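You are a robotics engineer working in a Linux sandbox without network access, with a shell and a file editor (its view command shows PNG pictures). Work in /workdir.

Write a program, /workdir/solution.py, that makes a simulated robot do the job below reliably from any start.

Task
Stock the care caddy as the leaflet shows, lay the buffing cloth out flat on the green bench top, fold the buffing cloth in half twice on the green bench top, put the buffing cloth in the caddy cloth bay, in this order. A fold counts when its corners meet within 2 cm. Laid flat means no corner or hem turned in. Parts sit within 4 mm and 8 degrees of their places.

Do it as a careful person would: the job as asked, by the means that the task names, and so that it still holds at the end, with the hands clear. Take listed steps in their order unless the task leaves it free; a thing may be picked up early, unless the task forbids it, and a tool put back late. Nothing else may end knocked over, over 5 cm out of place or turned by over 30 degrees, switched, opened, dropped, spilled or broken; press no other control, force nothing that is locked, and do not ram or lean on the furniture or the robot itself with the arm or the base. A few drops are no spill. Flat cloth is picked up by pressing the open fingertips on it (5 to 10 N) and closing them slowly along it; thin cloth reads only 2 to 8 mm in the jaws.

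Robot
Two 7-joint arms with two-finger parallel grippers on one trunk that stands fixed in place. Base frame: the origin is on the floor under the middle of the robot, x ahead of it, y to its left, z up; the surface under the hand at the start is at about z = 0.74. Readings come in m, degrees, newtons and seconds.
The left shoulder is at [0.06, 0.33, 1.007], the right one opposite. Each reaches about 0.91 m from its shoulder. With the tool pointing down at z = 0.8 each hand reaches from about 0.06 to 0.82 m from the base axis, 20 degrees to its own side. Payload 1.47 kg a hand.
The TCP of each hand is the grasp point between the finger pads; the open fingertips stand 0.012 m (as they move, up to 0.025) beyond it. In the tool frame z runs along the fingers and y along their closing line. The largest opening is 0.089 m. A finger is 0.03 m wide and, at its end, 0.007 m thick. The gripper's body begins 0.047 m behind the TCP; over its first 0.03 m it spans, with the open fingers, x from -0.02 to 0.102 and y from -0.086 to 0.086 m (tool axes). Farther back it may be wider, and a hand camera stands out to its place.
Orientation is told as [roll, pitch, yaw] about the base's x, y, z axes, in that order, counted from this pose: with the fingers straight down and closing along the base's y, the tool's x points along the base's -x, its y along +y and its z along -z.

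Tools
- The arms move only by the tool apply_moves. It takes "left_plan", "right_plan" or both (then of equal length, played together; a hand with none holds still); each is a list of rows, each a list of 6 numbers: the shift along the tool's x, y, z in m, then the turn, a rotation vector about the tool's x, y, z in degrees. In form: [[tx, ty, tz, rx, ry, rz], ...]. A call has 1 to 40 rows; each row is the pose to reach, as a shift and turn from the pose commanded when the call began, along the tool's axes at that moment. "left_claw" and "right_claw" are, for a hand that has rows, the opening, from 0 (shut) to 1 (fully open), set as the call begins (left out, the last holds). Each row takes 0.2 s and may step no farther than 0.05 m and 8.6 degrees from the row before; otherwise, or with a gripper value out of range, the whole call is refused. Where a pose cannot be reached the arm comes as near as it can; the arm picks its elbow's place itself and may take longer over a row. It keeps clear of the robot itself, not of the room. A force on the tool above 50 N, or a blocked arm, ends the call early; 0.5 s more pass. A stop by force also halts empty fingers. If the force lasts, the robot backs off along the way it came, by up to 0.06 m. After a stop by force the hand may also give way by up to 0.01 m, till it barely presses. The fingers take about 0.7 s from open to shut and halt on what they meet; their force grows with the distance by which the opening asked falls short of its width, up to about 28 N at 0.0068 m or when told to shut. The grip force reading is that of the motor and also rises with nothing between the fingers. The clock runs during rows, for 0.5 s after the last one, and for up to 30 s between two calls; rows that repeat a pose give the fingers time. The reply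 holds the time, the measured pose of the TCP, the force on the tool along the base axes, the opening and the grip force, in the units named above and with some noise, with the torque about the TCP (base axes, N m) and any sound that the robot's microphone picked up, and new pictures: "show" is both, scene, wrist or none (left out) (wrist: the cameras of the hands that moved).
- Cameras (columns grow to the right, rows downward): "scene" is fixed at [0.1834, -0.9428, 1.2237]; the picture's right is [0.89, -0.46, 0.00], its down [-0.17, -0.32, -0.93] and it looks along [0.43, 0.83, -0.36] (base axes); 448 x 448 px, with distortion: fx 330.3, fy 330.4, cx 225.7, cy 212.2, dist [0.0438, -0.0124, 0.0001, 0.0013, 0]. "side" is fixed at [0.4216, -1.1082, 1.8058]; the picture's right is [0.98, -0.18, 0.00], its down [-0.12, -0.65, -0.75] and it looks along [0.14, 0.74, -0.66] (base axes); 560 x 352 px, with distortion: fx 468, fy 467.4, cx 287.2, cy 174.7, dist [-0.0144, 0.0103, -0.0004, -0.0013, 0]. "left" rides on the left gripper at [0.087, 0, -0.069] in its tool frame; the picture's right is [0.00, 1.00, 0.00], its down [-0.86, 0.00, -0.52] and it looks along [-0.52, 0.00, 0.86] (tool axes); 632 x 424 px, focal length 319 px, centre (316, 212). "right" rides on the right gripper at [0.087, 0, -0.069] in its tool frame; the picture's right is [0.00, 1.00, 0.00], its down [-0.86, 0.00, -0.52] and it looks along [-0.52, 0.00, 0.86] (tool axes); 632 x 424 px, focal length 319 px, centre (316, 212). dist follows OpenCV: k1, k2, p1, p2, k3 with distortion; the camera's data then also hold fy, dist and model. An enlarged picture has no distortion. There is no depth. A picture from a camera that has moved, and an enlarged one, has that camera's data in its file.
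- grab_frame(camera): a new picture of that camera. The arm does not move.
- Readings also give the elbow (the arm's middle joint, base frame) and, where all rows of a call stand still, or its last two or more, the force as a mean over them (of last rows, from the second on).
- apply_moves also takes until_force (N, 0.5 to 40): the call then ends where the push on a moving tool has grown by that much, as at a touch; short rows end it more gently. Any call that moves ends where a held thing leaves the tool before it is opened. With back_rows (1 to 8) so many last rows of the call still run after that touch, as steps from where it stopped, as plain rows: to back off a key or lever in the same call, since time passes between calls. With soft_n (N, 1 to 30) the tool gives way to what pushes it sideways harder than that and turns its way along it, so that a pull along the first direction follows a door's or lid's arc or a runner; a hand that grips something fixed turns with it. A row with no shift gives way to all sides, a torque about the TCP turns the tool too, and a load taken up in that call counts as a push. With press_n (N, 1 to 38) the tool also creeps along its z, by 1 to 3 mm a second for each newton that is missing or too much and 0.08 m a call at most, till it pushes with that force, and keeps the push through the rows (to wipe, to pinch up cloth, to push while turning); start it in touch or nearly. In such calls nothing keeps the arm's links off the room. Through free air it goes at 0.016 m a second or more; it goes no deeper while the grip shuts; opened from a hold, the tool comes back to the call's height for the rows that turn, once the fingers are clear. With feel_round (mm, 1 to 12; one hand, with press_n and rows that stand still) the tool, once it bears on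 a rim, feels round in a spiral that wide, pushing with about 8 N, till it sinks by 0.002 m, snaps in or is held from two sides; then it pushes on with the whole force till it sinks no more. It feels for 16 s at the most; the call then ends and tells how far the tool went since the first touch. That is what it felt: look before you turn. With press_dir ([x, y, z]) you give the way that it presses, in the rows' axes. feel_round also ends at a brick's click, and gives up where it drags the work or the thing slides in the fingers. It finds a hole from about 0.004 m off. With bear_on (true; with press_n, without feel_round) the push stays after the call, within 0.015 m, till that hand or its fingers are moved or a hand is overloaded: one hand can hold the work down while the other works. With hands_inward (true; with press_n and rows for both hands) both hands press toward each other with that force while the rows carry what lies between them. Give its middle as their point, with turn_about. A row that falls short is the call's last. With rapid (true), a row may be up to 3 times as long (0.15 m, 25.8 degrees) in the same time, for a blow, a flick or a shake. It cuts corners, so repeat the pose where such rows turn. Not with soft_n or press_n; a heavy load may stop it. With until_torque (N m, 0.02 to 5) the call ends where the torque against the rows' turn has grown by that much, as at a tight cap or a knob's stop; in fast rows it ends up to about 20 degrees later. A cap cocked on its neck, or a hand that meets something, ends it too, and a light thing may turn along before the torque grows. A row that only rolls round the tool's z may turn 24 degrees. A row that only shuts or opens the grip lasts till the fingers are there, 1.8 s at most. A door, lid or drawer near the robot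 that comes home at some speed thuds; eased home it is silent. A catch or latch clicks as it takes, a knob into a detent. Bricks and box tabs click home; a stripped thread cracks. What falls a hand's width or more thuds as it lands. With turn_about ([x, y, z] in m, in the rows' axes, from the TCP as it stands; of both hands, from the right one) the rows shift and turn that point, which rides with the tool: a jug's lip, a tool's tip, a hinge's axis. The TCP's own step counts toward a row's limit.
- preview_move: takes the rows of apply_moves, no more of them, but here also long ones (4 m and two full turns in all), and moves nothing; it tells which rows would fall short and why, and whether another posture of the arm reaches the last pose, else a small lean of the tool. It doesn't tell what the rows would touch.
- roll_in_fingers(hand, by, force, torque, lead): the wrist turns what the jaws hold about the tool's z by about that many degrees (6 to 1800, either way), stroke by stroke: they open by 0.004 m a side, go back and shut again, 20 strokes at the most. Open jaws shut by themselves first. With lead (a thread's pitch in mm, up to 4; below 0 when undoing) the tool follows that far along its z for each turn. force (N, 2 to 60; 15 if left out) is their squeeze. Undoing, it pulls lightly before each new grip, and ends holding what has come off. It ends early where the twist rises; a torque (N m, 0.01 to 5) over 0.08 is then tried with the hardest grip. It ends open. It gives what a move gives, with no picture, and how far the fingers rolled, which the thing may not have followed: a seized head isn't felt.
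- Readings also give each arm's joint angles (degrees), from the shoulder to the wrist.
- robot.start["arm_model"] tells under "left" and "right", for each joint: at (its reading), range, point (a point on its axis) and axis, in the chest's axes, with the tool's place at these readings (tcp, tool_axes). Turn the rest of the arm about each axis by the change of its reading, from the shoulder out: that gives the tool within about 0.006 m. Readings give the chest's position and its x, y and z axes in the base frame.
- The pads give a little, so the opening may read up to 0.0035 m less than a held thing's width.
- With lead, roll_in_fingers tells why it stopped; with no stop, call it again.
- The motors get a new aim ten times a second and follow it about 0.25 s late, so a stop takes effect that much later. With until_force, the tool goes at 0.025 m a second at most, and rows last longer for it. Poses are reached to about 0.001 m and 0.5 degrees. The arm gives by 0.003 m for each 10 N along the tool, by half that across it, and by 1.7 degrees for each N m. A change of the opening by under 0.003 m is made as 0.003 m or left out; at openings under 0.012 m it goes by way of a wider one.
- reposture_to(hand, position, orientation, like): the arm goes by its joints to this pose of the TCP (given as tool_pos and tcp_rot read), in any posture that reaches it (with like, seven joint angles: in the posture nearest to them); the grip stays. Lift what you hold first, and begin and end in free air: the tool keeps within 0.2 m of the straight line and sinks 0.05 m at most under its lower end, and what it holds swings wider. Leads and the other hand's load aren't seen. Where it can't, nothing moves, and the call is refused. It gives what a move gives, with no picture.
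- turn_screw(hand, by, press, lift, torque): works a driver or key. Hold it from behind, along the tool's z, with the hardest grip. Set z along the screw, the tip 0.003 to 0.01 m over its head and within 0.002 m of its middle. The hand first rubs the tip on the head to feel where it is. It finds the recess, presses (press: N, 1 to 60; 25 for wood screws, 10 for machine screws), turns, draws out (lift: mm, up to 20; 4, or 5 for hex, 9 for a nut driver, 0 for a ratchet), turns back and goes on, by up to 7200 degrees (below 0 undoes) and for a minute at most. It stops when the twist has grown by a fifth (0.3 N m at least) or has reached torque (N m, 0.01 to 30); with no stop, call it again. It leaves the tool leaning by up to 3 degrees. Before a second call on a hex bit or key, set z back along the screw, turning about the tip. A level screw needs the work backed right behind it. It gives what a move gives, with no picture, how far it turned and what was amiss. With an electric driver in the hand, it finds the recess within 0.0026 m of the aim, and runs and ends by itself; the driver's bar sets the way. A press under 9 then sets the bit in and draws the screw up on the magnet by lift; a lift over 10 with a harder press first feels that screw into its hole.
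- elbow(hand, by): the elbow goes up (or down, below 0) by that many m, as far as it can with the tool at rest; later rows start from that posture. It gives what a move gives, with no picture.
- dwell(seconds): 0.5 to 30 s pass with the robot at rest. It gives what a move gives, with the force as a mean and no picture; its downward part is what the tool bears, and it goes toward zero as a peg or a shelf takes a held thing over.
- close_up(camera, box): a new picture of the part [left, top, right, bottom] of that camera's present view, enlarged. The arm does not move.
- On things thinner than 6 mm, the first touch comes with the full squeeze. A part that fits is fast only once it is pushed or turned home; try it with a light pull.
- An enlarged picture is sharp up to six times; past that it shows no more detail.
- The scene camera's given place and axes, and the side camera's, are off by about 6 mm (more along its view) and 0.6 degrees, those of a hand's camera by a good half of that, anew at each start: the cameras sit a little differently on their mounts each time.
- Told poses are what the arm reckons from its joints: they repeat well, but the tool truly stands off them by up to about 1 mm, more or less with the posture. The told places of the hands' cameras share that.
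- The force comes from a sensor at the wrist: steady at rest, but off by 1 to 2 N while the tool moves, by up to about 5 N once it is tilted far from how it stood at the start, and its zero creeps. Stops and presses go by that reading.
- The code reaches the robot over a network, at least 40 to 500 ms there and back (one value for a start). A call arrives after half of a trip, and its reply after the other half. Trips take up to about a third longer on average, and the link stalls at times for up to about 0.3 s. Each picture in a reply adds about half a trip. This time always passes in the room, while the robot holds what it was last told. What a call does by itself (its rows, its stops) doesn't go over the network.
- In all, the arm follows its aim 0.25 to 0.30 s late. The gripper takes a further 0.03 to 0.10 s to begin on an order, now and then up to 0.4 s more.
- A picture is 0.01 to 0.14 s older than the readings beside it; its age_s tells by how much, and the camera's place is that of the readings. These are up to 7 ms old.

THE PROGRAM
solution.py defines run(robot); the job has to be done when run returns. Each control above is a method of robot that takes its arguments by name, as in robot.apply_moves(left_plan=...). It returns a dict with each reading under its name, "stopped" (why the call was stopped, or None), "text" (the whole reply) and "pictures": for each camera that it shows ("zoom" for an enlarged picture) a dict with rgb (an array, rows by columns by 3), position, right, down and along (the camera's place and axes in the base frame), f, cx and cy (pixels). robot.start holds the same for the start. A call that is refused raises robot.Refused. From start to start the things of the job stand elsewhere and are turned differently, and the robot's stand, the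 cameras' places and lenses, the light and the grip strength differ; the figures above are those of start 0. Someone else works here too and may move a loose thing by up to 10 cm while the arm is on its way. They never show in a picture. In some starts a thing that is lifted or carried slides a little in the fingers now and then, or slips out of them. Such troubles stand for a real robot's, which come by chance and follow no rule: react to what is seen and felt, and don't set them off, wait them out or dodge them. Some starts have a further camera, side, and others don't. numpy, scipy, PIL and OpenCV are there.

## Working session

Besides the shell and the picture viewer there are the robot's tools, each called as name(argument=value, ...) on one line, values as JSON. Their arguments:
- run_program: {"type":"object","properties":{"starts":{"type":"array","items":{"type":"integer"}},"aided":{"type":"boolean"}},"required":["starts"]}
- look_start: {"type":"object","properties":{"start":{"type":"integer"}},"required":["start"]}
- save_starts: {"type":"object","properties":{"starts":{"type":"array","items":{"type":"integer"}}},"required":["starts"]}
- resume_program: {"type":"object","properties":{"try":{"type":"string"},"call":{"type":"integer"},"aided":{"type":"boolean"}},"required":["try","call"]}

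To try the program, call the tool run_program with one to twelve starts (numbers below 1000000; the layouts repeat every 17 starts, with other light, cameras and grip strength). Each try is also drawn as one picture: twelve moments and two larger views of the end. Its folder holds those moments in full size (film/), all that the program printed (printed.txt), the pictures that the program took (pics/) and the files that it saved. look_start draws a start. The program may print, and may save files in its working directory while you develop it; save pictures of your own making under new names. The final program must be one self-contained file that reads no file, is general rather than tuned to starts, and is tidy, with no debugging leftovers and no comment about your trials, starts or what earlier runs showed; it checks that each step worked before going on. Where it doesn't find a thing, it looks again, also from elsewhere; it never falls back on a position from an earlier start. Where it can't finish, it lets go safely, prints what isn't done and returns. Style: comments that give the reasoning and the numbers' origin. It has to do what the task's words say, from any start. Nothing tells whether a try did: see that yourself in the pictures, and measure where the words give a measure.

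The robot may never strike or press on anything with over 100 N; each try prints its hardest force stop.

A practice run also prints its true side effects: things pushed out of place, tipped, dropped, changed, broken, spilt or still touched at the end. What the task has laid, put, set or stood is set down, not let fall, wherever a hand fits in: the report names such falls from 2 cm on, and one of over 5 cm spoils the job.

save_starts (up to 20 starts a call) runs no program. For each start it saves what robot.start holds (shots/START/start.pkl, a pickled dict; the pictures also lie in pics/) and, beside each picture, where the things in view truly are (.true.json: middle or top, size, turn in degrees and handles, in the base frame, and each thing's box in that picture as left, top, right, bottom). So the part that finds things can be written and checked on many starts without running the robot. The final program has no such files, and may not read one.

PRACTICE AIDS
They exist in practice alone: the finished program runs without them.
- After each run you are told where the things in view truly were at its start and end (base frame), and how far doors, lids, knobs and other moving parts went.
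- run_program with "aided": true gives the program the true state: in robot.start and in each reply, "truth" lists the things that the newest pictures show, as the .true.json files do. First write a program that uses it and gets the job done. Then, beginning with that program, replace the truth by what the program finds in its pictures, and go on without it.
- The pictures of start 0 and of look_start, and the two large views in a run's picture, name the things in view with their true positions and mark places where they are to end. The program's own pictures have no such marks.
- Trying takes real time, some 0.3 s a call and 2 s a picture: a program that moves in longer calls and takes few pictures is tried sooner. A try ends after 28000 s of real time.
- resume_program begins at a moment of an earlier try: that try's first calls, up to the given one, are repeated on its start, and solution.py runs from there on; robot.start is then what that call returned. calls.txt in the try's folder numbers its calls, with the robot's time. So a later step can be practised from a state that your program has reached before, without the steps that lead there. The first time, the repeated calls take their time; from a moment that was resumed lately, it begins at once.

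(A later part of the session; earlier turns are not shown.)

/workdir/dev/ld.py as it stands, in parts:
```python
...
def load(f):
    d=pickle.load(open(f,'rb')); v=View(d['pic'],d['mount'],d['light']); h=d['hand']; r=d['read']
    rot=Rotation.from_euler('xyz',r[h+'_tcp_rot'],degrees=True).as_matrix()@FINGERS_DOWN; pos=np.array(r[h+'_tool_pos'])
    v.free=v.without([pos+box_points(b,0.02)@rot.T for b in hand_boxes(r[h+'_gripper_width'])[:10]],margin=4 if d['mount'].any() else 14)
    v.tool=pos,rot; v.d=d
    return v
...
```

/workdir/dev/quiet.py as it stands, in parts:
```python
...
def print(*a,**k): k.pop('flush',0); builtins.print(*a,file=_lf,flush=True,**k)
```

```bash
cd /workdir; cat dev/c_find.py
```

```text
# ---------------------------------------------------------------------------
# The bench and what stands on it. All sizes were measured in close pictures.
# ---------------------------------------------------------------------------
REACHED = ((0.10, -0.75), (1.00, 0.90))     # the part of the bench that is searched: x, y from and to


def green_edges(views):
    """Front edge (x) and left edge (y) of the green top; a wall stands on the
    left one. None for an edge that no picture shows."""
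    cell = 0.005
    grid = level_grid(*REACHED, cell, BENCH)
    green, seen = np.zeros(grid.shape[:2], bool), np.zeros(grid.shape[:2], bool)
    for view in views:
        pixels = view.project(grid)
        green |= view.sample(view.paint("green"), pixels) > 0.5
        seen |= view.sample(view.free, pixels) > 0.5
    green = ndimage.binary_opening(green, iterations=3)

    def last_green(green, seen):
        # Only lines count that are still in sight 0.03 m past their last green.
        ends = [np.flatnonzero(row)[-1] for row in green if row.sum() > 20]
        rows = [row for row, g in zip(seen, green) if g.sum() > 20]
        ends = [end for end, row in zip(ends, rows) if end + 6 < len(row) and row[end:end + 7].all()]
        return np.median(ends) if len(ends) > 10 else None

    left, front = last_green(green, seen), last_green(green[::-1].T, seen[::-1].T)
    return (None if front is None else grid[-1, 0, 0] - front * cell,
            None if left is None else grid[0, 0, 1] + left * cell)


def level_poses(points, yaws):
    return np.array([(x, y, np.radians(yaw)) for x, y in points[:, :2] for yaw in yaws]).reshape(-1, 3)


def best_pose(score, poses, steps, tries=4):
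    """Score all poses, and climb on from the best few."""
    if not len(poses):
        return None, 0.0
    values = np.concatenate([score(poses[i:i + 4000]) for i in range(0, len(poses), 4000)])
    return max((climb(score, poses[i], steps) for i in np.argsort(-values)[:tries]), key=lambda r: r[1])


class Leaflet:
    """The leaflet, an A3 board that leans back. It is only an obstacle here;
    its pose is that of the middle of its foot, x pointing behind it."""

    WIDTH, LENGTH, LEAN = 0.42, 0.297, np.radians(27.0)
    SLOPE = np.array([np.sin(LEAN), 0.0, np.cos(LEAN)])

    @classmethod
    def spots(cls, across, up):
        return np.array([at((0, a), BENCH) + u * cls.SLOPE for a in across for u in up])

    @classmethod
    def find(cls, views):
        """Its blank margins are white, and what shows round its foot is not."""
        edge, along = cls.WIDTH / 2, np.linspace(-0.2, 0.2, 17)
        white = [cls.spots(along, [0.008]), cls.spots(along[::2], [0.05, 0.1]),
                 cls.spots([edge - 0.006, 0.006 - edge], np.linspace(0.01, 0.15, 6))]
        around = [cls.spots(along, [0.0]) - (0.008, 0, 0),
                  np.array([(x, s * (edge + 0.014), BENCH) for x in (0.0, 0.01, 0.02) for s in (1, -1)])]

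        def score(poses):
            total = 0
            for view in views:
                paper = view.paint("paper")
                inside = [share(view, paper, placed(poses, p), 0.5) for p in white]
                outside = [share(view, view.free - paper, placed(poses, p), 0.5) for p in around]
                total += inside[0] * outside[0] * (1 + inside[1] + inside[2] + outside[1]) / 4
            return total

        grid = level_grid((0.4, -0.5), (1.0, 0.7), 0.008, BENCH)[:, ::3].reshape(-1, 3)
        near = np.zeros(len(grid), bool)
        for view in views:
            rim = cv2.morphologyEx(view.paint("paper"), cv2.MORPH_GRADIENT, np.ones((5, 5)))
            near |= view.sample(rim, view.project(grid)) > 0
        pose, value = best_pose(score, level_poses(grid[near], range(-45, 46, 3)), (0.004, 0.016, 0.03))
        return pose if value > 0.5 else None

    @classmethod
    def blocks(cls, pose):
        """The board and the prop behind it, which stands 0.193 m deep."""
        axes, foot = turn(UP, pose[2]), at(pose, BENCH)
        board = Block(foot + axes @ cls.SLOPE * cls.LENGTH / 2, axes @ turn((0, 1, 0), cls.LEAN),
                      (0.003, cls.WIDTH / 2 + 0.005, cls.LENGTH / 2))
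        prop = Block(foot + axes @ (0.145, 0, 0.09), axes, (0.05, cls.WIDTH / 2, 0.09))
        return [board, prop]


class Caddy:
    """The caddy. Its own x runs from its lettered front to its back, its y
    from the pockets to the cloth bay; the pose is x, y and yaw of its middle."""

    HALF, TOP = (0.100, 0.166), BENCH + 0.034
    BAY, BAY_HALF, BAY_FLOOR = (0.0, 0.066), 0.094, BENCH + 0.006
    ROUND = {"polish": (0.066, -0.128, 0.020), "oil": (0.066, -0.060, 0.016),      # x, y, radius
             "paste": (0.000, -0.128, 0.025), "strings": (0.004, -0.060, 0.012),
             "brush": (-0.060, -0.058, 0.010)}
    SLOT = (-0.066, -0.126, 0.011, 0.026)                                          # x, y, half sides

    def __init__(self, pose):
        self.pose = np.array(pose, float)

    def point(self, xy, z):
        return at(self.pose[:2], z) + self.axes() @ at(xy, 0)

    def axes(self):
        return turn(UP, self.pose[2])

    def corners(self):
        return np.array([self.point((x * self.HALF[0], y * self.HALF[1]), z)
                         for x in (1, -1) for y in (1, -1) for z in (BENCH, self.TOP)])

    def height(self, points):
        """The level of what lies under these points: the bench, the caddy's top or its bay."""
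        local = ((points - self.point((0, 0), 0)) @ self.axes())[..., :2]
        return np.where((np.abs(local - self.BAY) < self.BAY_HALF).all(-1), self.BAY_FLOOR,
                        np.where((np.abs(local) < self.HALF).all(-1), self.TOP, BENCH))

    def distance(self, points):
        """From the caddy, whose bay is hollow."""
        solid = Block(self.point((0, 0), BENCH), self.axes(), (*self.HALF, self.TOP - BENCH))
        local = ((points - self.point(self.BAY, 0)) @ self.axes())
        hollow = np.minimum(self.BAY_HALF - np.abs(local[..., :2]).max(-1), local[..., 2] - self.BAY_FLOOR)
        return np.maximum(solid.distance(points), hollow)

    @classmethod
    def rectangle(cls, x, y, a, b, spacing):
        sides = []
        for s in (1, -1):
            sides.append(line_outline((x + s * a, y - b, cls.TOP), (x + s * a, y + b, cls.TOP),
                                      (s, 0, 0), int(2 * b / spacing)))
            sides.append(line_outline((x - a, y + s * b, cls.TOP), (x + a, y + s * b, cls.TOP),
                                      (0, s, 0), int(2 * a / spacing)))
        return joined(sides)

    @classmethod
    def rims(cls, filled=()):
        """Outlines of the empty pockets and of the bay's side toward them."""
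        rims = [circle_outline((x, y, cls.TOP), r, 36)
                for name, (x, y, r) in cls.ROUND.items() if name not in filled]
        if "eraser" not in filled:
            rims.append(cls.rectangle(*cls.SLOT, 0.0035))
        y = cls.BAY[1] - cls.BAY_HALF
        return joined(rims + [line_outline((-0.09, y, cls.TOP), (0.09, y, cls.TOP), (0, -1, 0), 24)])

    @classmethod
    def find(cls, views, near=None):
        """A wooden oblong with something else round it, and dark pockets at one end."""
        outline, outward = cls.rectangle(0, 0, *cls.HALF, 0.03)
        inner, outer = outline[:, 0] - 0.006 * outward, outline[:, 0] + 0.008 * outward
        rims, away = cls.rims()
        rims, away = rims[::5, 0], away[::5]

        def score(poses):
            total = 0
            for view in views:
                wood = view.paint("wood")
                # Beside a face that looks toward the camera, the foot is the outline.
                eye = placed(np.c_[np.zeros((len(poses), 2)), -poses[:, 2]], [(1, 0, 0), (0, 1, 0)])
                eye = np.einsum("nk,nkj->nj", view.pos[:2] - poses[:, :2], eye)
                facing = eye @ outward.T > (outline[:, 0] * outward).sum(1)
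                beside = placed(poses, outer)
                beside[..., 2][facing] = BENCH
                bright = np.minimum(view.value, 2)
                total += (share(view, wood, placed(poses, inner), 0.6)
                          * share(view, view.free - wood, beside, 0.6)
                          + share(view, bright, placed(poses, rims + 0.004 * away), 0.6)
                          - share(view, bright, placed(poses, rims - 0.005 * away), 0.6))
            return total

        grid = level_grid(*REACHED, 0.012, cls.TOP).reshape(-1, 3)
        if near is not None:
            grid = grid[np.linalg.norm(grid[:, :2] - near, axis=1) < 0.13]
        patch = grid[:, None] + circle_outline((0, 0, 0), 0.065, 12)[0][:, 0]
        wooden = np.max([share(v, v.paint("wood"), patch, 0.6) for v in views], 0) > 0.7
        pose, value = best_pose(score, level_poses(grid[wooden], range(0, 360, 6)), (0.006, 0.006, 0.05), 8)
        return cls(pose) if value > 0.6 else None

    def fit(self, views, masks=None, filled=(), mount=None, fixed=False):
        """Fit the pose to the edges in these views of one camera; given a
        `mount`, that is fitted too (with `fixed`, alone) and returned.
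        self.misfit is then the share of the edges that do not lie on the model."""
        rims, sides = self.rims(filled), self.rectangle(0, 0, *self.HALF, 0.007)
        local, outward = joined([rims, sides])
        count = len(rims[0])
        known = np.r_[self.pose, np.zeros(6) if mount is None else mount]
        loose = np.r_[[not fixed] * 3, [mount is not None] * 6]
        # The given errors of a hand camera, 3.5 mm and 0.35 degrees, hold the mount in bounds.
        weight = np.r_[np.zeros(3), np.full(3, 1 / 0.0035), np.full(3, 1 / np.radians(0.35))]

        def arrange(values):
            known[loose] = values
            self.pose = known[:3].copy()
            if mount is not None:
                for view in views:
                    view.seat(known[3:])
            return self.point((0, 0), 0) + local @ self.axes().T

        for reach in (8, 4, 2):
            points, out = arrange(known[loose]), outward @ self.axes().T
            edges, expected = [], 0
            for view, mask in zip(views, masks or [v.free for v in views]):
                # Pockets are darker than the top; the bench is greener than the wood.
                red, green = view.smooth[..., 0].copy(), view.smooth[..., 1]
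                found, normals, strength = map(np.concatenate, zip(
                    find_edges(view, red, points[:count], out[:count], reach),
                    find_edges(view, green - red, points[count:], out[count:], reach)))
                usable = view.sample(mask, view.project(points[:, 0])) > 0.99
                usable[count:] &= ((view.pos - points[count:, 0]) * out[count:]).sum(1) < -0.005
                edges.append((found, normals, usable & (strength > 0.035)))
                expected += usable.sum()

            def misses(values):
                points = arrange(values)[:, 0]
                return np.concatenate([((v.project(points) - found) * normals).sum(1)[usable]
                                       for v, (found, normals, usable) in zip(views, edges)])

            def costs(values):
                # Edges that are far off are others' (Cauchy's measure); the mount's bounds always hold.
                miss, scale = misses(values), reach / 6
                return np.r_[np.sign(miss) * scale * np.sqrt(np.log1p((miss / scale) ** 2)), (known * weight)[loose]]

            miss = misses(optimize.least_squares(costs, known[loose], x_scale=0.001, max_nfev=30).x)
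        self.misfit = 1 - (np.abs(miss) < 0.7).sum() / max(expected, 60)
        return known[3:]


class Shape:
    """A part's surface. `profile` runs from the middle of the foot to that of
    the top: height (mm), radius (mm), and the paint up to the next entry ("metal"
    mirrors what is near; None has print on it). With `core` the section is an oblong."""

    def __init__(self, profile, core=(0.0, 0.0)):
        heights, radii, paints = zip(*profile)
        self.core, self.radius, self.height = np.array(core), max(radii) / 1000, max(heights) / 1000
        if any(core):
            ring = np.array([(x, y) for x, y in zip([1] * 12 + list(np.linspace(1, -1, 7)[:-1]),
                                                    list(np.linspace(-1, 1, 13)[:-1]) + [1] * 6)])
            ring = np.vstack([ring, -ring])
            rings = [ring * (self.core * (r > 0) + r / 1000) for r in radii]
        else:
            ring = circle_outline((0, 0, 0), 1, 48)[1][:, :2]
            rings = [ring * r / 1000 for r in radii]
        self.mesh = np.array([np.c_[ring, np.full(len(ring), z / 1000)] for ring, z in zip(rings, heights)])
        low, high = self.mesh[:-1], self.mesh[1:]
        low_next, high_next = np.roll(low, -1, 1), np.roll(high, -1, 1)
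        normals = np.cross(high_next - low, high - low_next)
        areas = np.linalg.norm(normals, axis=2)
        self.normals = normals / areas[..., None]
        self.middles = (low + high + low_next + high_next) / 4
        self.paints = paints[:-1]
        # Spots spread over each paint, and a halo 5 mm off the outline from every side.
        random = np.random.default_rng(0)

        def scatter(count, bands, border):
            chance = (areas * np.array(bands)[:, None]).ravel()
            faces = np.unravel_index(random.choice(chance.size, count, p=chance / chance.sum()), areas.shape)
            up, along = random.uniform(border, 1 - border, (count, 1)), random.uniform(size=(count, 1))
            below, above = (a[faces] + along * (b - a)[faces] for a, b in ((low, low_next), (high, high_next)))
            return below + up * (above - below), self.normals[faces]

        self.spots = {paint: scatter(100, [p == paint for p in self.paints], 0.15)
                      for paint in dict.fromkeys(self.paints) if paint in PAINTS}
        self.surface = scatter(6000, [True] * len(self.paints), 0.0)
        self.main = next(iter(self.spots))
        ways = random.normal(size=(160, 3)) * (1, 1, 0.6)
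        ways /= np.linalg.norm(ways, axis=1, keepdims=True)
        corners = self.mesh.reshape(-1, 3)
        self.halo = corners[np.argmax(ways @ corners.T, 1)] + 0.005 * ways, ways

    def block(self, foot, axes):
        return Block(foot + axes[:, 2] * self.height / 2, axes, (*self.core, self.height / 2), self.radius)

    def bodies(self, foot, axes):
        """The convex pieces between the profile's entries, in the base frame."""
        mesh = foot + self.mesh[:, ::2] @ axes.T
        return [mesh[i:i + 2].reshape(-1, 3) for i in range(len(mesh) - 1)]

    def likeness(self, view, feet, axes, mask, above=0.0):
        """How well the picture shows the part at each of these feet: 1 when all
        paints are in their places and the main one stops at the outline.
        Only what lies higher than `above` on the part is looked at."""
        def look(points, normals):
            keep = points[:, 2] >= above
            points = (feet[:, None] + points[keep] @ axes.T).astype(np.float32)
            toward = view.pos - points
            facing = (toward * (normals[keep] @ axes.T)).sum(-1) / np.linalg.norm(toward, axis=-1)
            pixels = view.project(points)
            return pixels, facing, view.sample(mask, pixels)

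        matches = []
        for paint, spots in self.spots.items():
            pixels, facing, seen = look(*spots)
            weight = np.maximum(facing, 0)
            hits = (view.sample(view.paint(paint), pixels) * weight * seen).sum(1)
            matches.append(hits / np.maximum((weight * np.maximum(seen, 0.4)).sum(1), 1.5))
        pixels, facing, seen = look(*self.halo)
        grazing = np.abs(facing) < 0.25
        spill = seen * view.sample(view.paint(self.main), pixels) + 0.4 * (1 - seen)
        spill = (spill * grazing).sum(1) / np.maximum(grazing.sum(1), 1)
        return np.prod(matches, 0) ** (1 / len(matches)) * (1 - spill)

    def outline(self, view, foot, axes, mask):
        """The edges that this view shows of the part: its outline and the
        borders between its paints. In the part's frame, as find_edges wants them."""
        eye = (view.pos - foot) @ axes
        front = ((eye - self.middles) * self.normals).sum(2) > 0
        distance = np.linalg.norm(self.middles.mean(1) - eye, axis=1)
        bodies = self.bodies(foot, axes)
        edges = []
        for i, paint in enumerate(self.paints):
            low, high = self.mesh[i], self.mesh[i + 1]
            pairs = []
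            for j in np.flatnonzero(front[i] != np.roll(front[i], 1)):
                length = np.linalg.norm(high[j] - low[j])
                pairs += [(low[j] + s / length * (high[j] - low[j]), high[j] - low[j])
                          for s in np.arange(0.001, length - 0.0005, 0.002)]
            if i:
                border = front[i] & front[i - 1] & (len({paint, self.paints[i - 1]} - {None}) == 2)
                after = np.roll(low, -1, 0)
                pairs += [((low[j] + after[j]) / 2, after[j] - low[j])
                          for j in np.flatnonzero((front[i] != front[i - 1]) | border)]
            if pairs:
                points = np.array([(p, p + 0.001 * unit(d)) for p, d in pairs])
                nearer = [b for k, b in enumerate(bodies) if distance[k] < distance[i] and abs(k - i + 0.5) > 1]
                # Eroding what is hidden keeps edges that merely touch a nearer piece.
                free = cv2.dilate(view.without(nearer, 0, np.ones_like(mask)), np.ones((3, 3))) * mask
                edges.append(points[view.sample(free, view.project(foot + points[:, 0] @ axes.T)) > 0.9])
        return np.concatenate(edges + [np.zeros((0, 2, 3))])

    def contrast(self, view, foot, axes, shifts, mask, above=0.0):
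        """For each shift of the part, how much of its outline lies on edges in the picture."""
        local = self.outline(view, foot, axes, mask)
        points = foot + local[local[:, 0, 2] >= above][::2] @ axes.T
        normals = 1.3 * edge_pixels(view, points)[1]
        pixels = view.project((points[:, 0] + shifts[:, None]).astype(np.float32))
        steps = view.sample(view.log, pixels + normals) - view.sample(view.log, pixels - normals)
        steps = np.minimum(np.linalg.norm(steps, axis=-1), 0.35) * view.sample(mask, pixels)
        return steps.sum(1) / max(len(points), 20)

    def fit(self, view, pose_of, start, mask, above=0.0, reaches=(3, 2), prior=0.0):
        """Fit parameters (m, or radians times 0.03 m) so that the edges at the
        pose pose_of(parameters) lie on the picture's. Also gives the share that do."""
        values, start = np.array(start, float), np.array(start, float)
        for reach in reaches:
            foot, axes = pose_of(values)
            local = self.outline(view, foot, axes, mask)
            local = local[local[:, 0, 2] >= above]
            if len(local) < 12:
                return values, 0.0
            found, normals, strength = find_edges(view, view.log, foot + local @ axes.T,
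                                                  np.zeros(3), reach, signed=False)
            usable = strength > 0.06

            def misses(values):
                foot, axes = pose_of(values)
                miss = ((view.project(foot + local[:, 0] @ axes.T) - found) * normals).sum(1)
                return np.r_[miss[usable], prior * (values - start)]

            result = optimize.least_squares(misses, values, loss="cauchy", f_scale=reach / 4,
                                            x_scale=0.001, max_nfev=30)
            values = result.x
        return values, (np.abs(result.fun[:-len(values)]) < 1.2).sum() / len(local)


class Part:
    """A thing for the caddy. `depth` is its pocket's, `hold` the height on it
    that the fingertips reach down to. `pose` is its foot and axes, once seen."""

    SURE = 0.42     # of `find`'s measure: the parts mostly reach 0.6 to 0.9, other things under 0.35

    def __init__(self, key, name, depth, hold, profile, core=(0.0, 0.0)):
        self.key, self.name, self.depth, self.hold = key, name, depth, hold
        self.shape = Shape(profile, core)
        self.round = not any(core)
        self.pose, self.seated = None, False

    def seat(self, caddy):
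        xy = Caddy.ROUND[self.key][:2] if self.round else Caddy.SLOT[:2]
        return caddy.point(xy, Caddy.TOP - self.depth), caddy.axes()

    def block(self):
        return self.shape.block(*self.pose)

    def upright(self):
        return self.pose[1][2, 2] > 0.9

    def stances(self, fallen):
        """The ways that the part can stand (or lie): its foot, from the point under its middle, and its axes."""
        if not fallen:
            return [(np.zeros(3), turn(UP, yaw))
                    for yaw in np.radians([0.0] if self.round else np.arange(0, 180, 12))]
        lying = [turn(UP, yaw) @ turn((0, 1, 0), np.pi / 2)
                 for yaw in np.radians(np.arange(0, 360 if self.round else 180, 12))]
        shape = self.shape
        return [((shape.radius + shape.core[0]) * UP - axes[:, 2] * shape.height / 2, axes) for axes in lying]

    def find(self, view, mask, points, fallen=False):
        """The part's pose at one of these points, if colours and edges both
        bear it out, and how well they do."""
        shape = self.shape
        blot = cv2.dilate(view.paint(shape.main) * mask, np.ones((7, 7)))
        middle = shape.spots[shape.main][0].mean(0)
        guesses = []
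        for offset, axes in self.stances(fallen):
            feet = points[view.sample(blot, view.project(points + offset + axes @ middle)) > 0.5] + offset
            if len(feet):
                feet = feet[::1 + len(feet) // 3000]
                values = shape.likeness(view, feet, axes, mask)
                guesses += [(values[i], feet[i], axes) for i in np.argsort(-values)[:150] if values[i] > 0.25]
        best, best_value, tried = None, self.SURE, []
        for _, foot, axes in sorted(guesses, key=lambda g: -g[0]):
            if len(tried) < 3 and all(np.linalg.norm(foot - t) > 0.02 for t in tried):
                tried.append(foot)
                pose, agreed = self.refine(view, mask, (foot, axes), 0.012)
                value = agreed * np.sqrt(shape.likeness(view, pose[0][None], pose[1], mask)[0])
                if value > best_value:
                    best, best_value = pose, value
        return best, best_value

    def refine(self, view, mask, pose, span, above=0.0):
        """The pose, shifted by up to `span` and turned on its level till the
        edges fit; and the share of them that do."""
        foot, axes = pose
        middle = foot + axes[:, 2] * self.shape.height / 2
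        turns = not self.round or axes[2, 2] < 0.9

        def pose_of(values):
            spin = turn(UP, values[2:].sum() / 0.03)
            return middle + at(values, 0) + spin @ (foot - middle), spin @ axes

        cell = 1.5 * np.linalg.norm(view.pos - middle) / view.f
        shifts = level_grid((-span, -span), (span, span), cell, 0).reshape(-1, 3)
        arcs = 0.03 * np.radians([0, -4, 4, -8, 8, -12, 12] if turns else [0])
        values = [self.shape.contrast(view, *pose_of(np.array([0, 0, arc])), shifts, mask, above) for arc in arcs]
        k, i = np.unravel_index(np.argmax(values), np.shape(values))
        values, agreed = self.shape.fit(view, pose_of, [*shifts[i, :2], arcs[k]][:2 + turns], mask, above)
        return pose_of(values), agreed


def leaflet_steps():
    """The parts, in the leaflet's three steps. Each stands upright in the pocket with its name."""
    polish = Part("polish", "guitar polish bottle", 0.026, 0.050, [
        (0, 0, "white"), (0, 18.4, "white"), (1, 19, "white"), (20, 19, None), (80, 19, "white"),
        (84, 19, "white"), (91, 16, "white"), (96.3, 10.5, "black"), (111, 10.5, "black"),
        (112, 9.5, "black"), (112, 0, None)])
    oil = Part("oil", "lemon oil bottle", 0.026, 0.042, [
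        (0, 0, "yellow"), (0, 14.6, "yellow"), (1, 15, "yellow"), (70, 15, "yellow"),
        (82, 10.5, "black"), (97, 10.5, "black"), (98, 9.5, "black"), (98, 0, None)])
    tin = Part("paste", "fret paste tin", 0.012, 0.014, [
        (0, 0, "metal"), (0, 23.5, "metal"), (15, 23.5, "blue"), (15.1, 24, "blue"), (26, 24, "blue"),
        (26, 17, None), (26, 0, None)])
    stick = Part("strings", "string cleaner stick", 0.026, 0.038, [
        (0, 0, "red"), (0, 10.3, "red"), (1, 10.8, "red"), (58, 10.8, "black"), (79.3, 11, "black"),
        (81, 9, "black"), (81, 0, None)])
    eraser = Part("eraser", "fret eraser", 0.014, 0.016, [
        (0, 0, "grey"), (0, 0.3, "grey"), (0.8, 1, "grey"), (27.2, 1, "grey"), (28, 0.3, "grey"),
        (28, 0, None)], core=(0.009, 0.024))
    brush = Part("brush", "dusting brush", 0.026, 0.033, [
        (0, 0, "emerald"), (0, 8.6, "emerald"), (1, 9, "emerald"), (58, 8.8, "metal"), (70, 8.4, "black"),
        (89, 10.8, "black"), (96, 8.4, "black"), (100, 4, "black"), (100, 0, None)])
    return [[polish, oil], [tin, stick], [eraser, brush]]
```

```bash
cd /workdir; cat dev/b_view.py; head -40 runs/098_start18/log.txt; cat runs/098_start18/printed.txt | head
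```

```text
# ---------------------------------------------------------------------------
# Pictures
# ---------------------------------------------------------------------------
# Each camera has its own cast and brightness, so pictures are scaled till the
# green top has this colour. The paints are ranges of hue (degrees), saturation
# and brightness after that, measured on the things and widened for shadows.
GREEN_TOP = np.array([0.6, 1.0, 0.8], np.float32)
PAINTS = {
    "green": ((128, 172), (0.16, 0.72), (0.20, 1.9)),
    "wood": ((18, 42), (0.38, 0.70), (0.45, 2.3)),
    "orange": ((16, 39), (0.60, 1.00), (0.55, 9.0)),
    "yellow": ((38, 62), (0.55, 1.00), (0.45, 9.0)),
    "red": ((-15, 19), (0.62, 1.00), (0.30, 9.0)),
    "blue": ((198, 230), (0.40, 1.00), (0.35, 9.0)),
    "emerald": ((66, 156), (0.63, 1.00), (0.30, 2.2)),     # glossy: over wood it turns olive
    "grey": ((172, 260), (0.04, 0.40), (0.25, 2.1)),
    "paper": ((-30, 330), (0.00, 0.20), (1.05, 9.0)),
    "white": ((-30, 330), (0.00, 0.26), (0.60, 9.0)),
    "black": ((-30, 330), (0.00, 1.00), (0.00, 1.25)),
}


class View:
    """A picture with its camera. `mount` is how the hand camera truly sits
    against its told place: a shift (m) and a turn (radians) in its own axes.
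    `light` is the green top's colour in this camera, if already known."""

    def __init__(self, picture, mount=np.zeros(6), light=None, spare_light=None):
        self.rgb = np.ascontiguousarray(picture["rgb"])
        self.f, self.middle = picture["f"], np.array([picture["cx"], picture["cy"]])
        axes = np.column_stack([picture["right"], picture["down"], picture["along"]])
        self.told = np.array(picture["position"]), Rotation.from_matrix(axes).as_matrix()
        self.seat(mount)
        smooth = cv2.GaussianBlur(self.rgb.astype(np.float32), (0, 0), 0.8)    # against the grain
        if light is None:
            hue, saturation, value = cv2.split(cv2.cvtColor(smooth, cv2.COLOR_RGB2HSV))
            green = (hue > 115) & (hue < 180) & (saturation > 0.25) & (value > 40)
            light = np.median(smooth[green], 0) if green.mean() > 0.05 else spare_light
        self.light = light
        self.smooth = smooth / 115 if light is None else smooth / light * GREEN_TOP
        self.hue, self.saturation, self.value = cv2.split(cv2.cvtColor(self.smooth, cv2.COLOR_RGB2HSV))
        self.hue[self.hue > 330] -= 360
        self.log = np.log(self.smooth + 0.2)               # in this, edges in shadow count as much
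        self.free = np.ones(self.hue.shape, np.float32)    # 0 where the hand hides the room
        self.painted = {}

    def paint(self, name):
        """1 where the picture has that colour, else 0."""
        if name not in self.painted:
            mask = self.free > 0
            for channel, (low, high) in zip((self.hue, self.saturation, self.value), PAINTS[name]):
                mask &= (channel >= low) & (channel <= high)
            if name == "black":                # a glossy cap's top mirrors the lamp as grey
                mask &= (self.value < 0.75) | (self.saturation < 0.25)
            if name in ("black", "white"):     # as against the green top in shadow, or worn pale
                mask &= (self.hue < 128) | (self.hue > 172) | (self.saturation < 0.2) | (self.value < 0.2)
            self.painted[name] = mask.astype(np.float32)
        return self.painted[name]

    def edges(self):
        """How sharply the colour changes at each pixel; all strong edges count alike."""
        slopes = np.dstack([cv2.Sobel(self.log, cv2.CV_32F, dx, 1 - dx, scale=0.125) for dx in (0, 1)])
        return np.minimum(np.linalg.norm(slopes, axis=2), 0.08)

    def without(self, bodies, margin=3, base=None):
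        """A copy of `free` (or base) with these convex point sets blotted out."""
        mask = (self.free if base is None else base).copy()
        for points in bodies:
            points = points[(points - self.pos) @ self.axes[:, 2] > 0.005]
            if len(points) > 2:
                hull = cv2.convexHull(np.clip(self.project(points), -5000, 5000).round().astype(np.int32))
                cv2.fillConvexPoly(mask, hull, 0)
                if margin:
                    cv2.polylines(mask, [hull], True, 0, 2 * margin)
        return mask

    def seat(self, mount):
        pos, axes = self.told
        self.pos = pos + axes @ mount[:3]
        self.axes = axes @ Rotation.from_rotvec(mount[3:]).as_matrix()

    def project(self, points):
        local = (np.asarray(points) - self.pos) @ self.axes
        return self.f * local[..., :2] / np.maximum(local[..., 2:], 1e-3) + self.middle - 0.5

    def onto(self, pixels, z):
        """Where the rays through these pixels meet the level z."""
        flat = (np.asarray(pixels, float) + 0.5 - self.middle) / self.f
        rays = np.concatenate([flat, np.ones(flat.shape[:-1] + (1,))], -1) @ self.axes.T
        return self.pos + rays * (z - self.pos[2]) / rays[..., 2:]

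    def inside(self, pixels, border=0):
        height, width = self.rgb.shape[:2]
        return ((pixels[..., 0] >= border) & (pixels[..., 0] <= width - 1 - border)
                & (pixels[..., 1] >= border) & (pixels[..., 1] <= height - 1 - border))

    @staticmethod
    def sample(image, pixels):
        """The image's values at these pixels (any shape), 0 outside."""
        flat = np.asarray(pixels, np.float32).reshape(-1, 2)
        padded = np.vstack([flat, np.zeros((1000 - len(flat) % 1000, 2), np.float32)]).reshape(-1, 1000, 2)
        values = cv2.remap(image, np.clip(padded, -9, 9000), None, cv2.INTER_LINEAR)
        return values.reshape((-1,) + image.shape[2:])[:len(flat)].reshape(
            pixels.shape[:-1] + image.shape[2:])


def hand_view(rig, hand, reply=None):
    """A new picture of that hand's camera (or the reply's), with the fingers blotted out."""
    reply = reply or rig.call("grab_frame", camera=hand)
    if "zoom" in reply["pictures"]:         # an enlarged picture is exposed on its own
        view = View(reply["pictures"]["zoom"], rig.mount[hand], spare_light=rig.light.get(hand))
    else:
        view = View(reply["pictures"][hand], rig.mount[hand], rig.light.get(hand))
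        rig.light[hand] = view.light
    pos, rot = rig.pose(hand)
    fingers = [pos + box_points(box, 0.02) @ rot.T for box in hand_boxes(rig.opening(hand))[:10]]
    # Until the camera's mount is measured, the fingers may stand 12 px off.
    view.free = view.without(fingers, margin=4 if rig.mount[hand].any() else 14)
    return view


def climb(score, start, steps, rounds=3):
    """Local search for the best score; `score` takes many rows of parameters at once."""
    offsets = np.indices([3] * len(start)).reshape(len(start), -1).T - 1
    offsets = offsets[np.argsort(np.abs(offsets).sum(1))]      # staying put wins a tie
    best, steps = np.array(start, float), np.array(steps, float)
    while rounds:
        values = score(best + offsets * steps)
        best = best + offsets[np.argmax(values)] * steps
        if np.argmax(values) == 0:
            steps, rounds = steps / 2, rounds - 1
    return best, float(values.max())


def placed(poses, local):
    """Local points put at many level poses (rows of x, y, yaw in radians)."""
    poses = np.asarray(poses, np.float32)
    local = np.asarray(local, np.float32)
    cos, sin = np.cos(poses[..., 2:]), np.sin(poses[..., 2:])
    x = poses[..., :1] + cos * local[:, 0] - sin * local[:, 1]
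    y = poses[..., 1:2] + sin * local[:, 0] + cos * local[:, 1]
    return np.stack([x, y, np.broadcast_to(local[:, 2], x.shape)], -1)


def share(view, image, points, least=0.25):
    """For each row of points, the mean of `image` over those in sight; too
    few in sight count as that many, which lowers the result."""
    pixels = view.project(points)
    seen = view.sample(view.free, pixels)
    return (view.sample(image, pixels) * seen).sum(-1) / np.maximum(seen.sum(-1), least * seen.shape[-1])


def level_grid(low, high, cell, z):
    """Points of a level grid; the first index runs along x, the second along y."""
    cell = np.broadcast_to(cell, 2)
    x, y = np.meshgrid(*(np.arange(low[i], high[i], cell[i]) for i in (0, 1)), indexing="ij")
    return np.stack([x, y, np.full_like(x, z)], -1)


def edge_pixels(view, points):
    """Pixels and unit normals of edges, each given as a point and a second one along it."""
    pixels = view.project(points[:, 0])
    along = view.project(points[:, 1]) - pixels
    normals = np.stack([along[:, 1], -along[:, 0]], 1)
    return pixels, normals / np.maximum(np.linalg.norm(normals, axis=1, keepdims=True), 1e-9)


def find_edges(view, image, points, outward, reach, signed=True):
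    """Look for a step in `image` across a model's outline. `points` lie on the
    outline, `outward` points off it. Gives, for each point, the step's pixel,
    the outline's normal in the picture and the step's strength (0: none).
    A signed step has to rise outward; else any change of colour counts."""
    pixels, normals = edge_pixels(view, points)
    off = view.project(points[:, 0] + 0.001 * outward) - pixels
    normals *= np.where((normals * off).sum(1) < 0, -1, 1)[:, None]
    offsets = np.arange(-reach - 1, reach + 1.01, 0.5)
    lines = pixels[:, None] + offsets[:, None] * normals[:, None]
    profile = view.sample(image, lines)
    slope = profile[:, 2:] - profile[:, :-2]
    slope = slope if signed else np.linalg.norm(slope, axis=-1)
    # Of two like steps the nearer is preferred.
    best = np.argmax((slope * (1 - 0.4 * (offsets[1:-1] / (reach + 1)) ** 2))[:, 1:-1], axis=1) + 1
    index = np.arange(len(best))
    before, peak, after = (slope[index, best + k] for k in (-1, 0, 1))
    shift = np.clip(0.25 * (after - before) / np.maximum(2 * peak - before - after, 1e-6), -0.5, 0.5)
    seen = view.inside(lines[:, 0], 1) & view.inside(lines[:, -1], 1) & (peak >= before) & (peak >= after)
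    found = pixels + (offsets[best + 1] + shift)[:, None] * normals
    return found, normals, np.where(seen, np.maximum(peak, 0), 0)


def circle_outline(centre, radius, count):
    """Points on a level circle (each with a second one a little along it), and their outward directions."""
    angles = np.arange(count) * 2 * np.pi / count
    out = np.stack([np.cos(angles), np.sin(angles), np.zeros(count)], 1)
    points = np.asarray(centre) + radius * out
    return np.stack([points, points + 0.001 * np.cross(UP, out)], 1), out


def line_outline(start, end, outward, count):
    start, end = np.asarray(start, float), np.asarray(end, float)
    points = start + np.linspace(0.1, 0.9, count)[:, None] * (end - start)
    return np.stack([points, points + 0.001 * unit(end - start)], 1), np.tile(outward, (count, 1))


def joined(parts):
    return np.concatenate([p[0] for p in parts]), np.concatenate([p[1] for p in parts])
   WIDE 2 left [ 25.  -6.  -4. 107.  -0.  79.  -9.] [-46. -13.  60. 106.  12.  80. -19.] [0.4804, 0.1726, 1.0698]
   WIDE 3 left [-42. -12.  57. 106.  10.  80. -18.] [ 117.   24. -111.  106.   23.   84.  -28.] [0.4804, 0.1726, 1.0698]
cad [ 631.3 -202.     0. ] 0.05 [] 0.3850000000000008 0.4730000000000001
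#19 polish up=True yaw180 p0 sure=0.62 low [ 0.3 -0.5  0. ] 0.83 
     held w=0.0372 dy=-0.4 [0.1 0.3] match 0.77 still 0.77 true [ 0.7 -0.3  0.4] 0
     in: [0. 0.] [ 0.3  0.5 -0.1] misfit 0.03 t 50.3
     seat polish [-0.   0.4  0. ] 0.69 0.92
#34 oil up=True yaw180 p0 sure=0.68 low [-0.5 -0.5  0. ] 0.83 
     held w=0.0292 dy=-0.4 [0.1 0.3] match 0.80 still 0.79 true [ 0.9  0.2 -0.8] 0
     in: [0. 0.] [0.3 0.3 0. ] misfit 0.05 t 70.3
     seat oil [0.1 0.9 0. ] 0.78 0.92
#49 paste up=True yaw240 p0 sure=0.64 low [-0.2  0.1  0. ] 0.69 
     held w=0.0476 dy=-0.7 [-0.5  1.6] match 0.73 still 0.69 true [ 0.7  0.2 -0.5] 0
     in: [0. 0.] [-0.1 -0.1 -0.3] misfit 0.16 t 92.0
     seat paste [-1.2 -0.6  0. ] 0.69 0.89
#64 strings up=True yaw150 p0 sure=0.67 low [ 0.  -0.2  0. ] 0.87 
     held w=0.022 dy=0.0 [0.8 1.9] match 0.74 still 0.73 true [ 0.4 -0.2 -0.5] 0
     in: [0. 0.] [ 0.5 -0.3  0.1] misfit 0.1 t 110.4
     seat strings [ 0.5 -0.2  0. ] 0.76 0.94
#79 eraser up=True yaw90 p0 sure=0.80 low [-0.1 -0.7  0. ] 0.71 
   ! 83 stopped in row 15 (right hand): the held thing left the tool; the commanded pose is now the measured one
     no carry False
     seat eraser [-4.9  0.5  0. ] 0.55 0.93
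     seat eraser [-4.3 -0.4  0. ] 0.5 0.84
     seat eraser [-1.4  2.5  0. ] 0.6 0.91
     seat eraser [-0.4  2.7  0. ] 0.73 0.99
Traceback (most recent call last):
  File "solution.py", line 2669, in run
    Stocker(b).stock()
    ~~~~~~~~~~~~~~~~^^
  File "solution.py", line 1439, in stock
    self.stow(part)
    ~~~~~~~~~^^^^^^
  File "solution.py", line 1447, in stow
    grasp = self.plan(part)
  File "solution.py", line 1499, in plan
    raise Failed(f"the hand cannot get at the {part.name}")
<run_path>.Failed: the hand cannot get at the fret eraser

CLOTH 96
```

```bash
cd /workdir; grep -l "left the tool" runs/0[0-9][0-9]_*/{log,printed}.txt 2>/dev/null | while read f; do n=$(grep -n "CLOTH" $f | head -1 | cut -d: -f1); n=${n:-100000}; r=$(head -$n $f | grep -B2 "left the tool" | cut -c1-110 | tr '\n' '|'); [ -n "$r" ] && grep -q "polish up" $f && echo "$f $r"; done | head -40; ls runs/098_start18 | head -20; ls runs | tail -30
```

```text
runs/014_start8/log.txt      seat oil [0.6 0.6 0. ] 0.78 0.79|#86 paste up=True yaw240 p0 sure=0.66 low [-0.4 -0.   0. ] 0.76 |   ! 90 stopped in row 6 (right hand): the held thing left the tool; the commanded pose is now the measured on|
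runs/016_start9/log.txt #85 polish up=True yaw180 p0 sure=0.64 low [ 0.6 -0.2  0. ] 0.85 |     held w=0.0382 dy=0.7 [11.6 -0.6] match 0.10 still -0.10 true [-26.3  -2.8  13.9] 26|   ! 91 stopped in row 4 (right hand): the held thing left the tool; the commanded pose is now the measured on|
runs/028_start11/log.txt      seat strings [-0.3 -0.1  0. ] 0.51 0.88|#85 eraser up=True yaw270 p0 sure=0.67 low [-0.4  0.2  0. ] 0.71 |   ! 89 stopped in row 5 (right hand): the held thing left the tool; the commanded pose is now the measured on|
runs/036_start13/log.txt cad [ 632.1 -100.7   -0.5] 0.07 [] 0.3900000000000008 0.5680000000000001|#19 polish up=True yaw160 p0 sure=0.78 low [ 0.2 -0.2  0. ] 0.77 |   ! 22 stopped in row 3 (right hand): the held thing left the tool; the commanded pose is now the measured on|
runs/036_start15/log.txt      seat oil [-0.7  0.4  0. ] 0.69 0.69|#49 paste up=True yaw220 p0 sure=0.59 low [-0.5  0.3  0. ] 0.65 |   ! 52 stopped in row 3 (right hand): the held thing left the tool; the commanded pose is now the measured on|     no carry False|#61 paste up=True yaw180 p0 sure=0.57 low [-0.6 -0.1  0. ] 0.64 |   ! 65 stopped in row 7 (right hand): the held thing left the tool; the commanded pose is now the measured on|
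runs/036_start4/log.txt      seat polish [-0.  -0.4  0. ] 0.85 0.92|#34 oil up=True yaw150 p0 sure=0.82 low [-0.4  0.1  0. ] 0.87 |   ! 37 stopped in row 6 (right hand): the held thing left the tool; the commanded pose is now the measured on|
runs/048_start12/log.txt      seat strings [-0.1 -0.5  0. ] 0.71 0.96|#88 eraser up=True yaw270 p0 sure=0.92 low [-0.5 -0.1  0. ] 0.85 |   ! 92 stopped in row 13 (right hand): the held thing left the tool; the commanded pose is now the measured o|
runs/048_start5/log.txt      seat polish [-0.2  0.8  0. ] 0.64 0.91|#57 oil up=True yaw180 p0 sure=0.45 low [ 0.1 -0.3  0. ] 0.61 |   ! 60 stopped in row 5 (right hand): the held thing left the tool; the commanded pose is now the measured on|
runs/083_start17/log.txt      seat strings [-0.5 -0.8  0. ] 0.65 1.0|#91 eraser up=True yaw90 p0 sure=0.85 low [0.1 0.1 0. ] 0.73 |   ! 95 stopped in row 17 (right hand): the held thing left the tool; the commanded pose is now the measured o|
runs/083_start22/log.txt      seat paste [-0.7 -0.6  0. ] 0.52 0.96|#64 strings up=True yaw320 p0 sure=0.58 low [0.1 0.  0. ] 0.82 |   ! 68 stopped in row 5 (right hand): the held thing left the tool; the commanded pose is now the measured on|
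runs/083_start23/log.txt #51 paste up=True yaw290 p0 sure=0.71 low [-0.2  0.4  0. ] 0.57 |   ! 55 heard: thud|   ! 55 stopped in row 3 (right hand): the held thing left the tool; the commanded pose is now the measured on|
runs/083_start28/log.txt #106 eraser up=True yaw270 p0 sure=0.75 low [-0.3 -0.2  0. ] 0.71 |     held w=0.0192 dy=0.1 [1.2 5. ] match 0.66 still 0.59 true [-0.5 -0.1 -0.4] 0|   ! 113 stopped in row 1 (right hand): the held thing left the tool; the commanded pose is now the measured o|
runs/098_start18/log.txt      seat strings [ 0.5 -0.2  0. ] 0.76 0.94|#79 eraser up=True yaw90 p0 sure=0.80 low [-0.1 -0.7  0. ] 0.71 |   ! 83 stopped in row 15 (right hand): the held thing left the tool; the commanded pose is now the measured o|
runs/098_start22/log.txt      seat oil [-0.3 -0.4  0. ] 0.76 0.9|#53 paste up=True yaw220 p0 sure=0.52 low [-0.2  0.   0. ] 0.63 |   ! 57 stopped in row 5 (right hand): the held thing left the tool; the commanded pose is now the measured on|
calls.txt
film
film.png
log.txt
p000l.pkl
p000r.pkl
p007r.pkl
p009r.pkl
p011r.pkl
p014r.pkl
p016r.pkl
p019r.pkl
p021r.pkl
p024r.pkl
p029r.pkl
p031r.pkl
p034r.pkl
p036r.pkl
p039r.pkl
p044r.pkl
083_start25
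083_start26
083_start27
083_start28
084_start2
085_start2
086_start24
087_start2
088_start2
089_start2
090_start2
091_start2
092_start2
093_start2
094_start2
095_start2
096_start2
097_start2
098_start17
098_start18
098_start19
098_start20
098_start21
098_start22
098_start24
098_start25
098_start29
098_start31
098_start32
098_start33
```

```bash
cd /workdir; for r in 036_start13 036_start15 036_start4 048_start12 048_start5 083_start17 083_start22 083_start23 083_start28 098_start22 028_start11; do echo "== $r"; f=runs/$r/log.txt; n=$(grep -n "left the tool" $f | head -1 | cut -d: -f1); tail -n +$n $f | awk '/CLOTH/{exit} {print}' | grep -v "seat\|held w\|in: " | cut -c1-130 | head -8; grep "^rt" $f; done; python3 - <<'E'
import json,glob
for n in (0,2,5,12,15):
    T={}
    for f in glob.glob(f'/workdir/shots/{n}/pics/*.true.json'):
        for t in json.load(open(f))['things']: T[t['name']]=t
    print(n,{k[:9]:[round(x,3) for x in v['centre'][:2]] for k,v in T.items() if 'centre' in v})
print(T['fret eraser'])
E
```

```text
== 036_start13
   ! 22 stopped in row 3 (right hand): the held thing left the tool; the commanded pose is now the measured one
     no carry False
#32 polish up=True yaw160 p0 sure=0.77 low [ 0.2 -0.2  0. ] 0.77 
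#47 oil up=True yaw160 p0 sure=0.72 low [-0.5 -0.2  0. ] 0.77 
#64 oil up=True yaw180 p0 sure=0.66 low [ 0.  -0.2  0. ] 0.73 
#81 paste up=True yaw240 p0 sure=0.63 low [-0.4 -0.2  0. ] 0.67 
#96 strings up=True yaw320 p0 sure=0.58 low [ 0.3 -0.3  0. ] 0.86 
#111 eraser up=True yaw90 p0 sure=0.73 low [ 0.1 -0.2  0. ] 0.76 
rt 1742 1121.8 []
== 036_start15
   ! 52 stopped in row 3 (right hand): the held thing left the tool; the commanded pose is now the measured one
     no carry False
#61 paste up=True yaw180 p0 sure=0.57 low [-0.6 -0.1  0. ] 0.64 
   ! 65 stopped in row 7 (right hand): the held thing left the tool; the commanded pose is now the measured one
     no carry False
#74 paste up=True yaw180 p0 sure=0.64 low [-0.6 -0.3  0. ] 0.68 
#89 strings up=True yaw270 p-24 sure=0.80 low [-0.3 -0.1  0.1] 0.85 
#105 eraser up=True yaw90 p0 sure=0.57 low [-0.2  0.5  0. ] 0.81 
rt 1434 945.4 []
== 036_start4
   ! 37 stopped in row 6 (right hand): the held thing left the tool; the commanded pose is now the measured one
     no carry False
#46 oil up=True yaw140 p0 sure=0.84 low [-0.5 -0.2  0. ] 0.9 
#61 paste up=True yaw110 p0 sure=0.77 low [-0.1 -0.3  0. ] 0.65 
#76 strings up=True yaw150 p0 sure=0.78 low [-0.2  0.2  0. ] 0.84 
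#93 eraser up=True yaw90 p0 sure=0.81 low [0.3 0.  0. ] 0.66 
#109 brush up=True yaw90 p0 sure=0.84 low [-0.  -0.3  0. ] 0.8 
rt 1630 1113.6 []
== 048_start12
   ! 92 stopped in row 13 (right hand): the held thing left the tool; the commanded pose is now the measured one
     no carry False
#101 eraser up=True yaw90 p0 sure=0.91 low [-0.2 -0.   0. ] 0.73 
#116 brush up=True yaw100 p0 sure=0.73 low [-0.   0.1  0. ] 0.66 
#133 brush up=True yaw180 p0 sure=0.70 low [0.  0.3 0. ] 0.61 
rt 1697 1128.7 []
== 048_start5
   ! 60 stopped in row 5 (right hand): the held thing left the tool; the commanded pose is now the measured one
     no carry False
#69 oil up=True yaw180 p0 sure=0.50 low [-0.4 -0.6  0. ] 0.69 
#84 paste up=True yaw230 p0 sure=0.63 low [-0.1  0.1  0. ] 0.59 
#99 strings up=True yaw320 p0 sure=0.51 low [-0.3  0.3  0. ] 0.75 
#114 eraser up=True yaw90 p0 sure=0.69 low [-0.6 -0.2  0. ] 0.56 
#129 brush up=True yaw270 p0 sure=0.58 low [-0.1 -0.3  0. ] 0.57 
rt 1501 1076.0 []
== 083_start17
   ! 95 stopped in row 17 (right hand): the held thing left the tool; the commanded pose is now the measured one
     no carry False
#105 brush up=True yaw180 p0 sure=0.49 low [-0.2 -0.   0. ] 0.63 
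rt 1416 903.9 []
== 083_start22
   ! 68 stopped in row 5 (right hand): the held thing left the tool; the commanded pose is now the measured one
     no carry False
#78 strings up=True yaw180 p0 sure=0.76 low [0.2 0.  0. ] 0.87 
#93 eraser up=True yaw90 p0 sure=0.79 low [0.3 0.2 0. ] 0.84 
#108 brush up=True yaw270 p0 sure=0.76 low [-0.2 -0.1  0. ] 0.67 
rt 1550 926.4 []
== 083_start23
   ! 55 stopped in row 3 (right hand): the held thing left the tool; the commanded pose is now the measured one
     no carry False
#64 paste up=True yaw300 p0 sure=0.73 low [-0.1  0.6  0. ] 0.55 
#79 strings up=True yaw50 p0 sure=0.44 low [-0.  -0.5  0. ] 0.61 
#94 eraser up=True yaw90 p0 sure=0.70 low [-0.3  0.1  0. ] 0.48 
#109 brush up=True yaw90 p0 sure=0.77 low [-0.  0.  0.] 0.64 
rt 1301 969.1 []
== 083_start28
   ! 113 stopped in row 1 (right hand): the held thing left the tool; the commanded pose is now the measured one
#123 brush up=True yaw180 p0 sure=0.59 low [-0.3  0.6  0. ] 0.49 
rt 1299 871.1 []
== 098_start22
   ! 57 stopped in row 5 (right hand): the held thing left the tool; the commanded pose is now the measured one
     no carry False
#66 paste up=True yaw180 p0 sure=0.50 low [-0.4 -0.1  0. ] 0.59 
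#81 strings up=True yaw320 p0 sure=0.58 low [ 0.1 -0.1  0. ] 0.8 
#96 eraser up=True yaw90 p0 sure=0.84 low [ 0.3 -0.5  0. ] 0.87 
#111 brush up=True yaw270 p0 sure=0.72 low [0.1 0.1 0. ] 0.66 
rt 1305 844.9 []
== 028_start11
   ! 89 stopped in row 5 (right hand): the held thing left the tool; the commanded pose is now the measured one
     no carry False
Traceback (most recent call last):
  File "solution.py", line 2303, in run
    Stocker(b).stock()
    ~~~~~~~~~~~~~~~~^^
  File "solution.py", line 1382, in stock
    self.stow(part)
rt 1811 1010.7 ['eraser', 'brush']
0 {'guitar po': [0.393, -0.368], 'lemon oil': [0.301, -0.284], 'fret past': [0.343, -0.108], 'string cl': [0.376, -0.269], 'fret eras': [0.445, 0.059], 'dusting b': [0.466, -0.008], 'buffing c': [0.529, 0.203], 'care cadd': [0.532, -0.202]}
2 {'guitar po': [0.354, -0.129], 'lemon oil': [0.486, 0.029], 'fret past': [0.429, -0.204], 'string cl': [0.405, -0.314], 'fret eras': [0.359, 0.0], 'dusting b': [0.546, 0.051], 'buffing c': [0.515, 0.221], 'care cadd': [0.582, -0.202]}
5 {'guitar po': [0.313, -0.271], 'lemon oil': [0.381, -0.307], 'fret past': [0.362, -0.105], 'string cl': [0.324, -0.195], 'fret eras': [0.461, 0.058], 'dusting b': [0.373, -0.033], 'buffing c': [0.484, 0.199], 'care cadd': [0.532, -0.152], 'care kit ': [0.835, -0.106]}
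12 {'guitar po': [0.301, -0.18], 'lemon oil': [0.37, -0.057], 'fret past': [0.308, 0.043], 'string cl': [0.31, -0.047], 'fret eras': [0.356, 0.217], 'dusting b': [0.421, 0.234], 'buffing c': [0.554, 0.369], 'care cadd': [0.532, -0.002], 'care kit ': [0.813, 0.095]}
15 {'guitar po': [0.327, -0.288], 'lemon oil': [0.269, -0.314], 'fret past': [0.312, -0.213], 'string cl': [0.241, -0.244], 'fret eras': [0.261, -0.005], 'dusting b': [0.355, 0.096], 'buffing c': [0.472, 0.24], 'care cadd': [0.482, -0.152], 'care kit ': [0.746, 0.042]}
{'name': 'fret eraser', 'centre': [0.261, -0.005, 0.754], 'size': [0.05, 0.02, 0.028], 'yaw': 46.0, 'tilt': 0, 'foot_top_z': [0.74, 0.768]}
```

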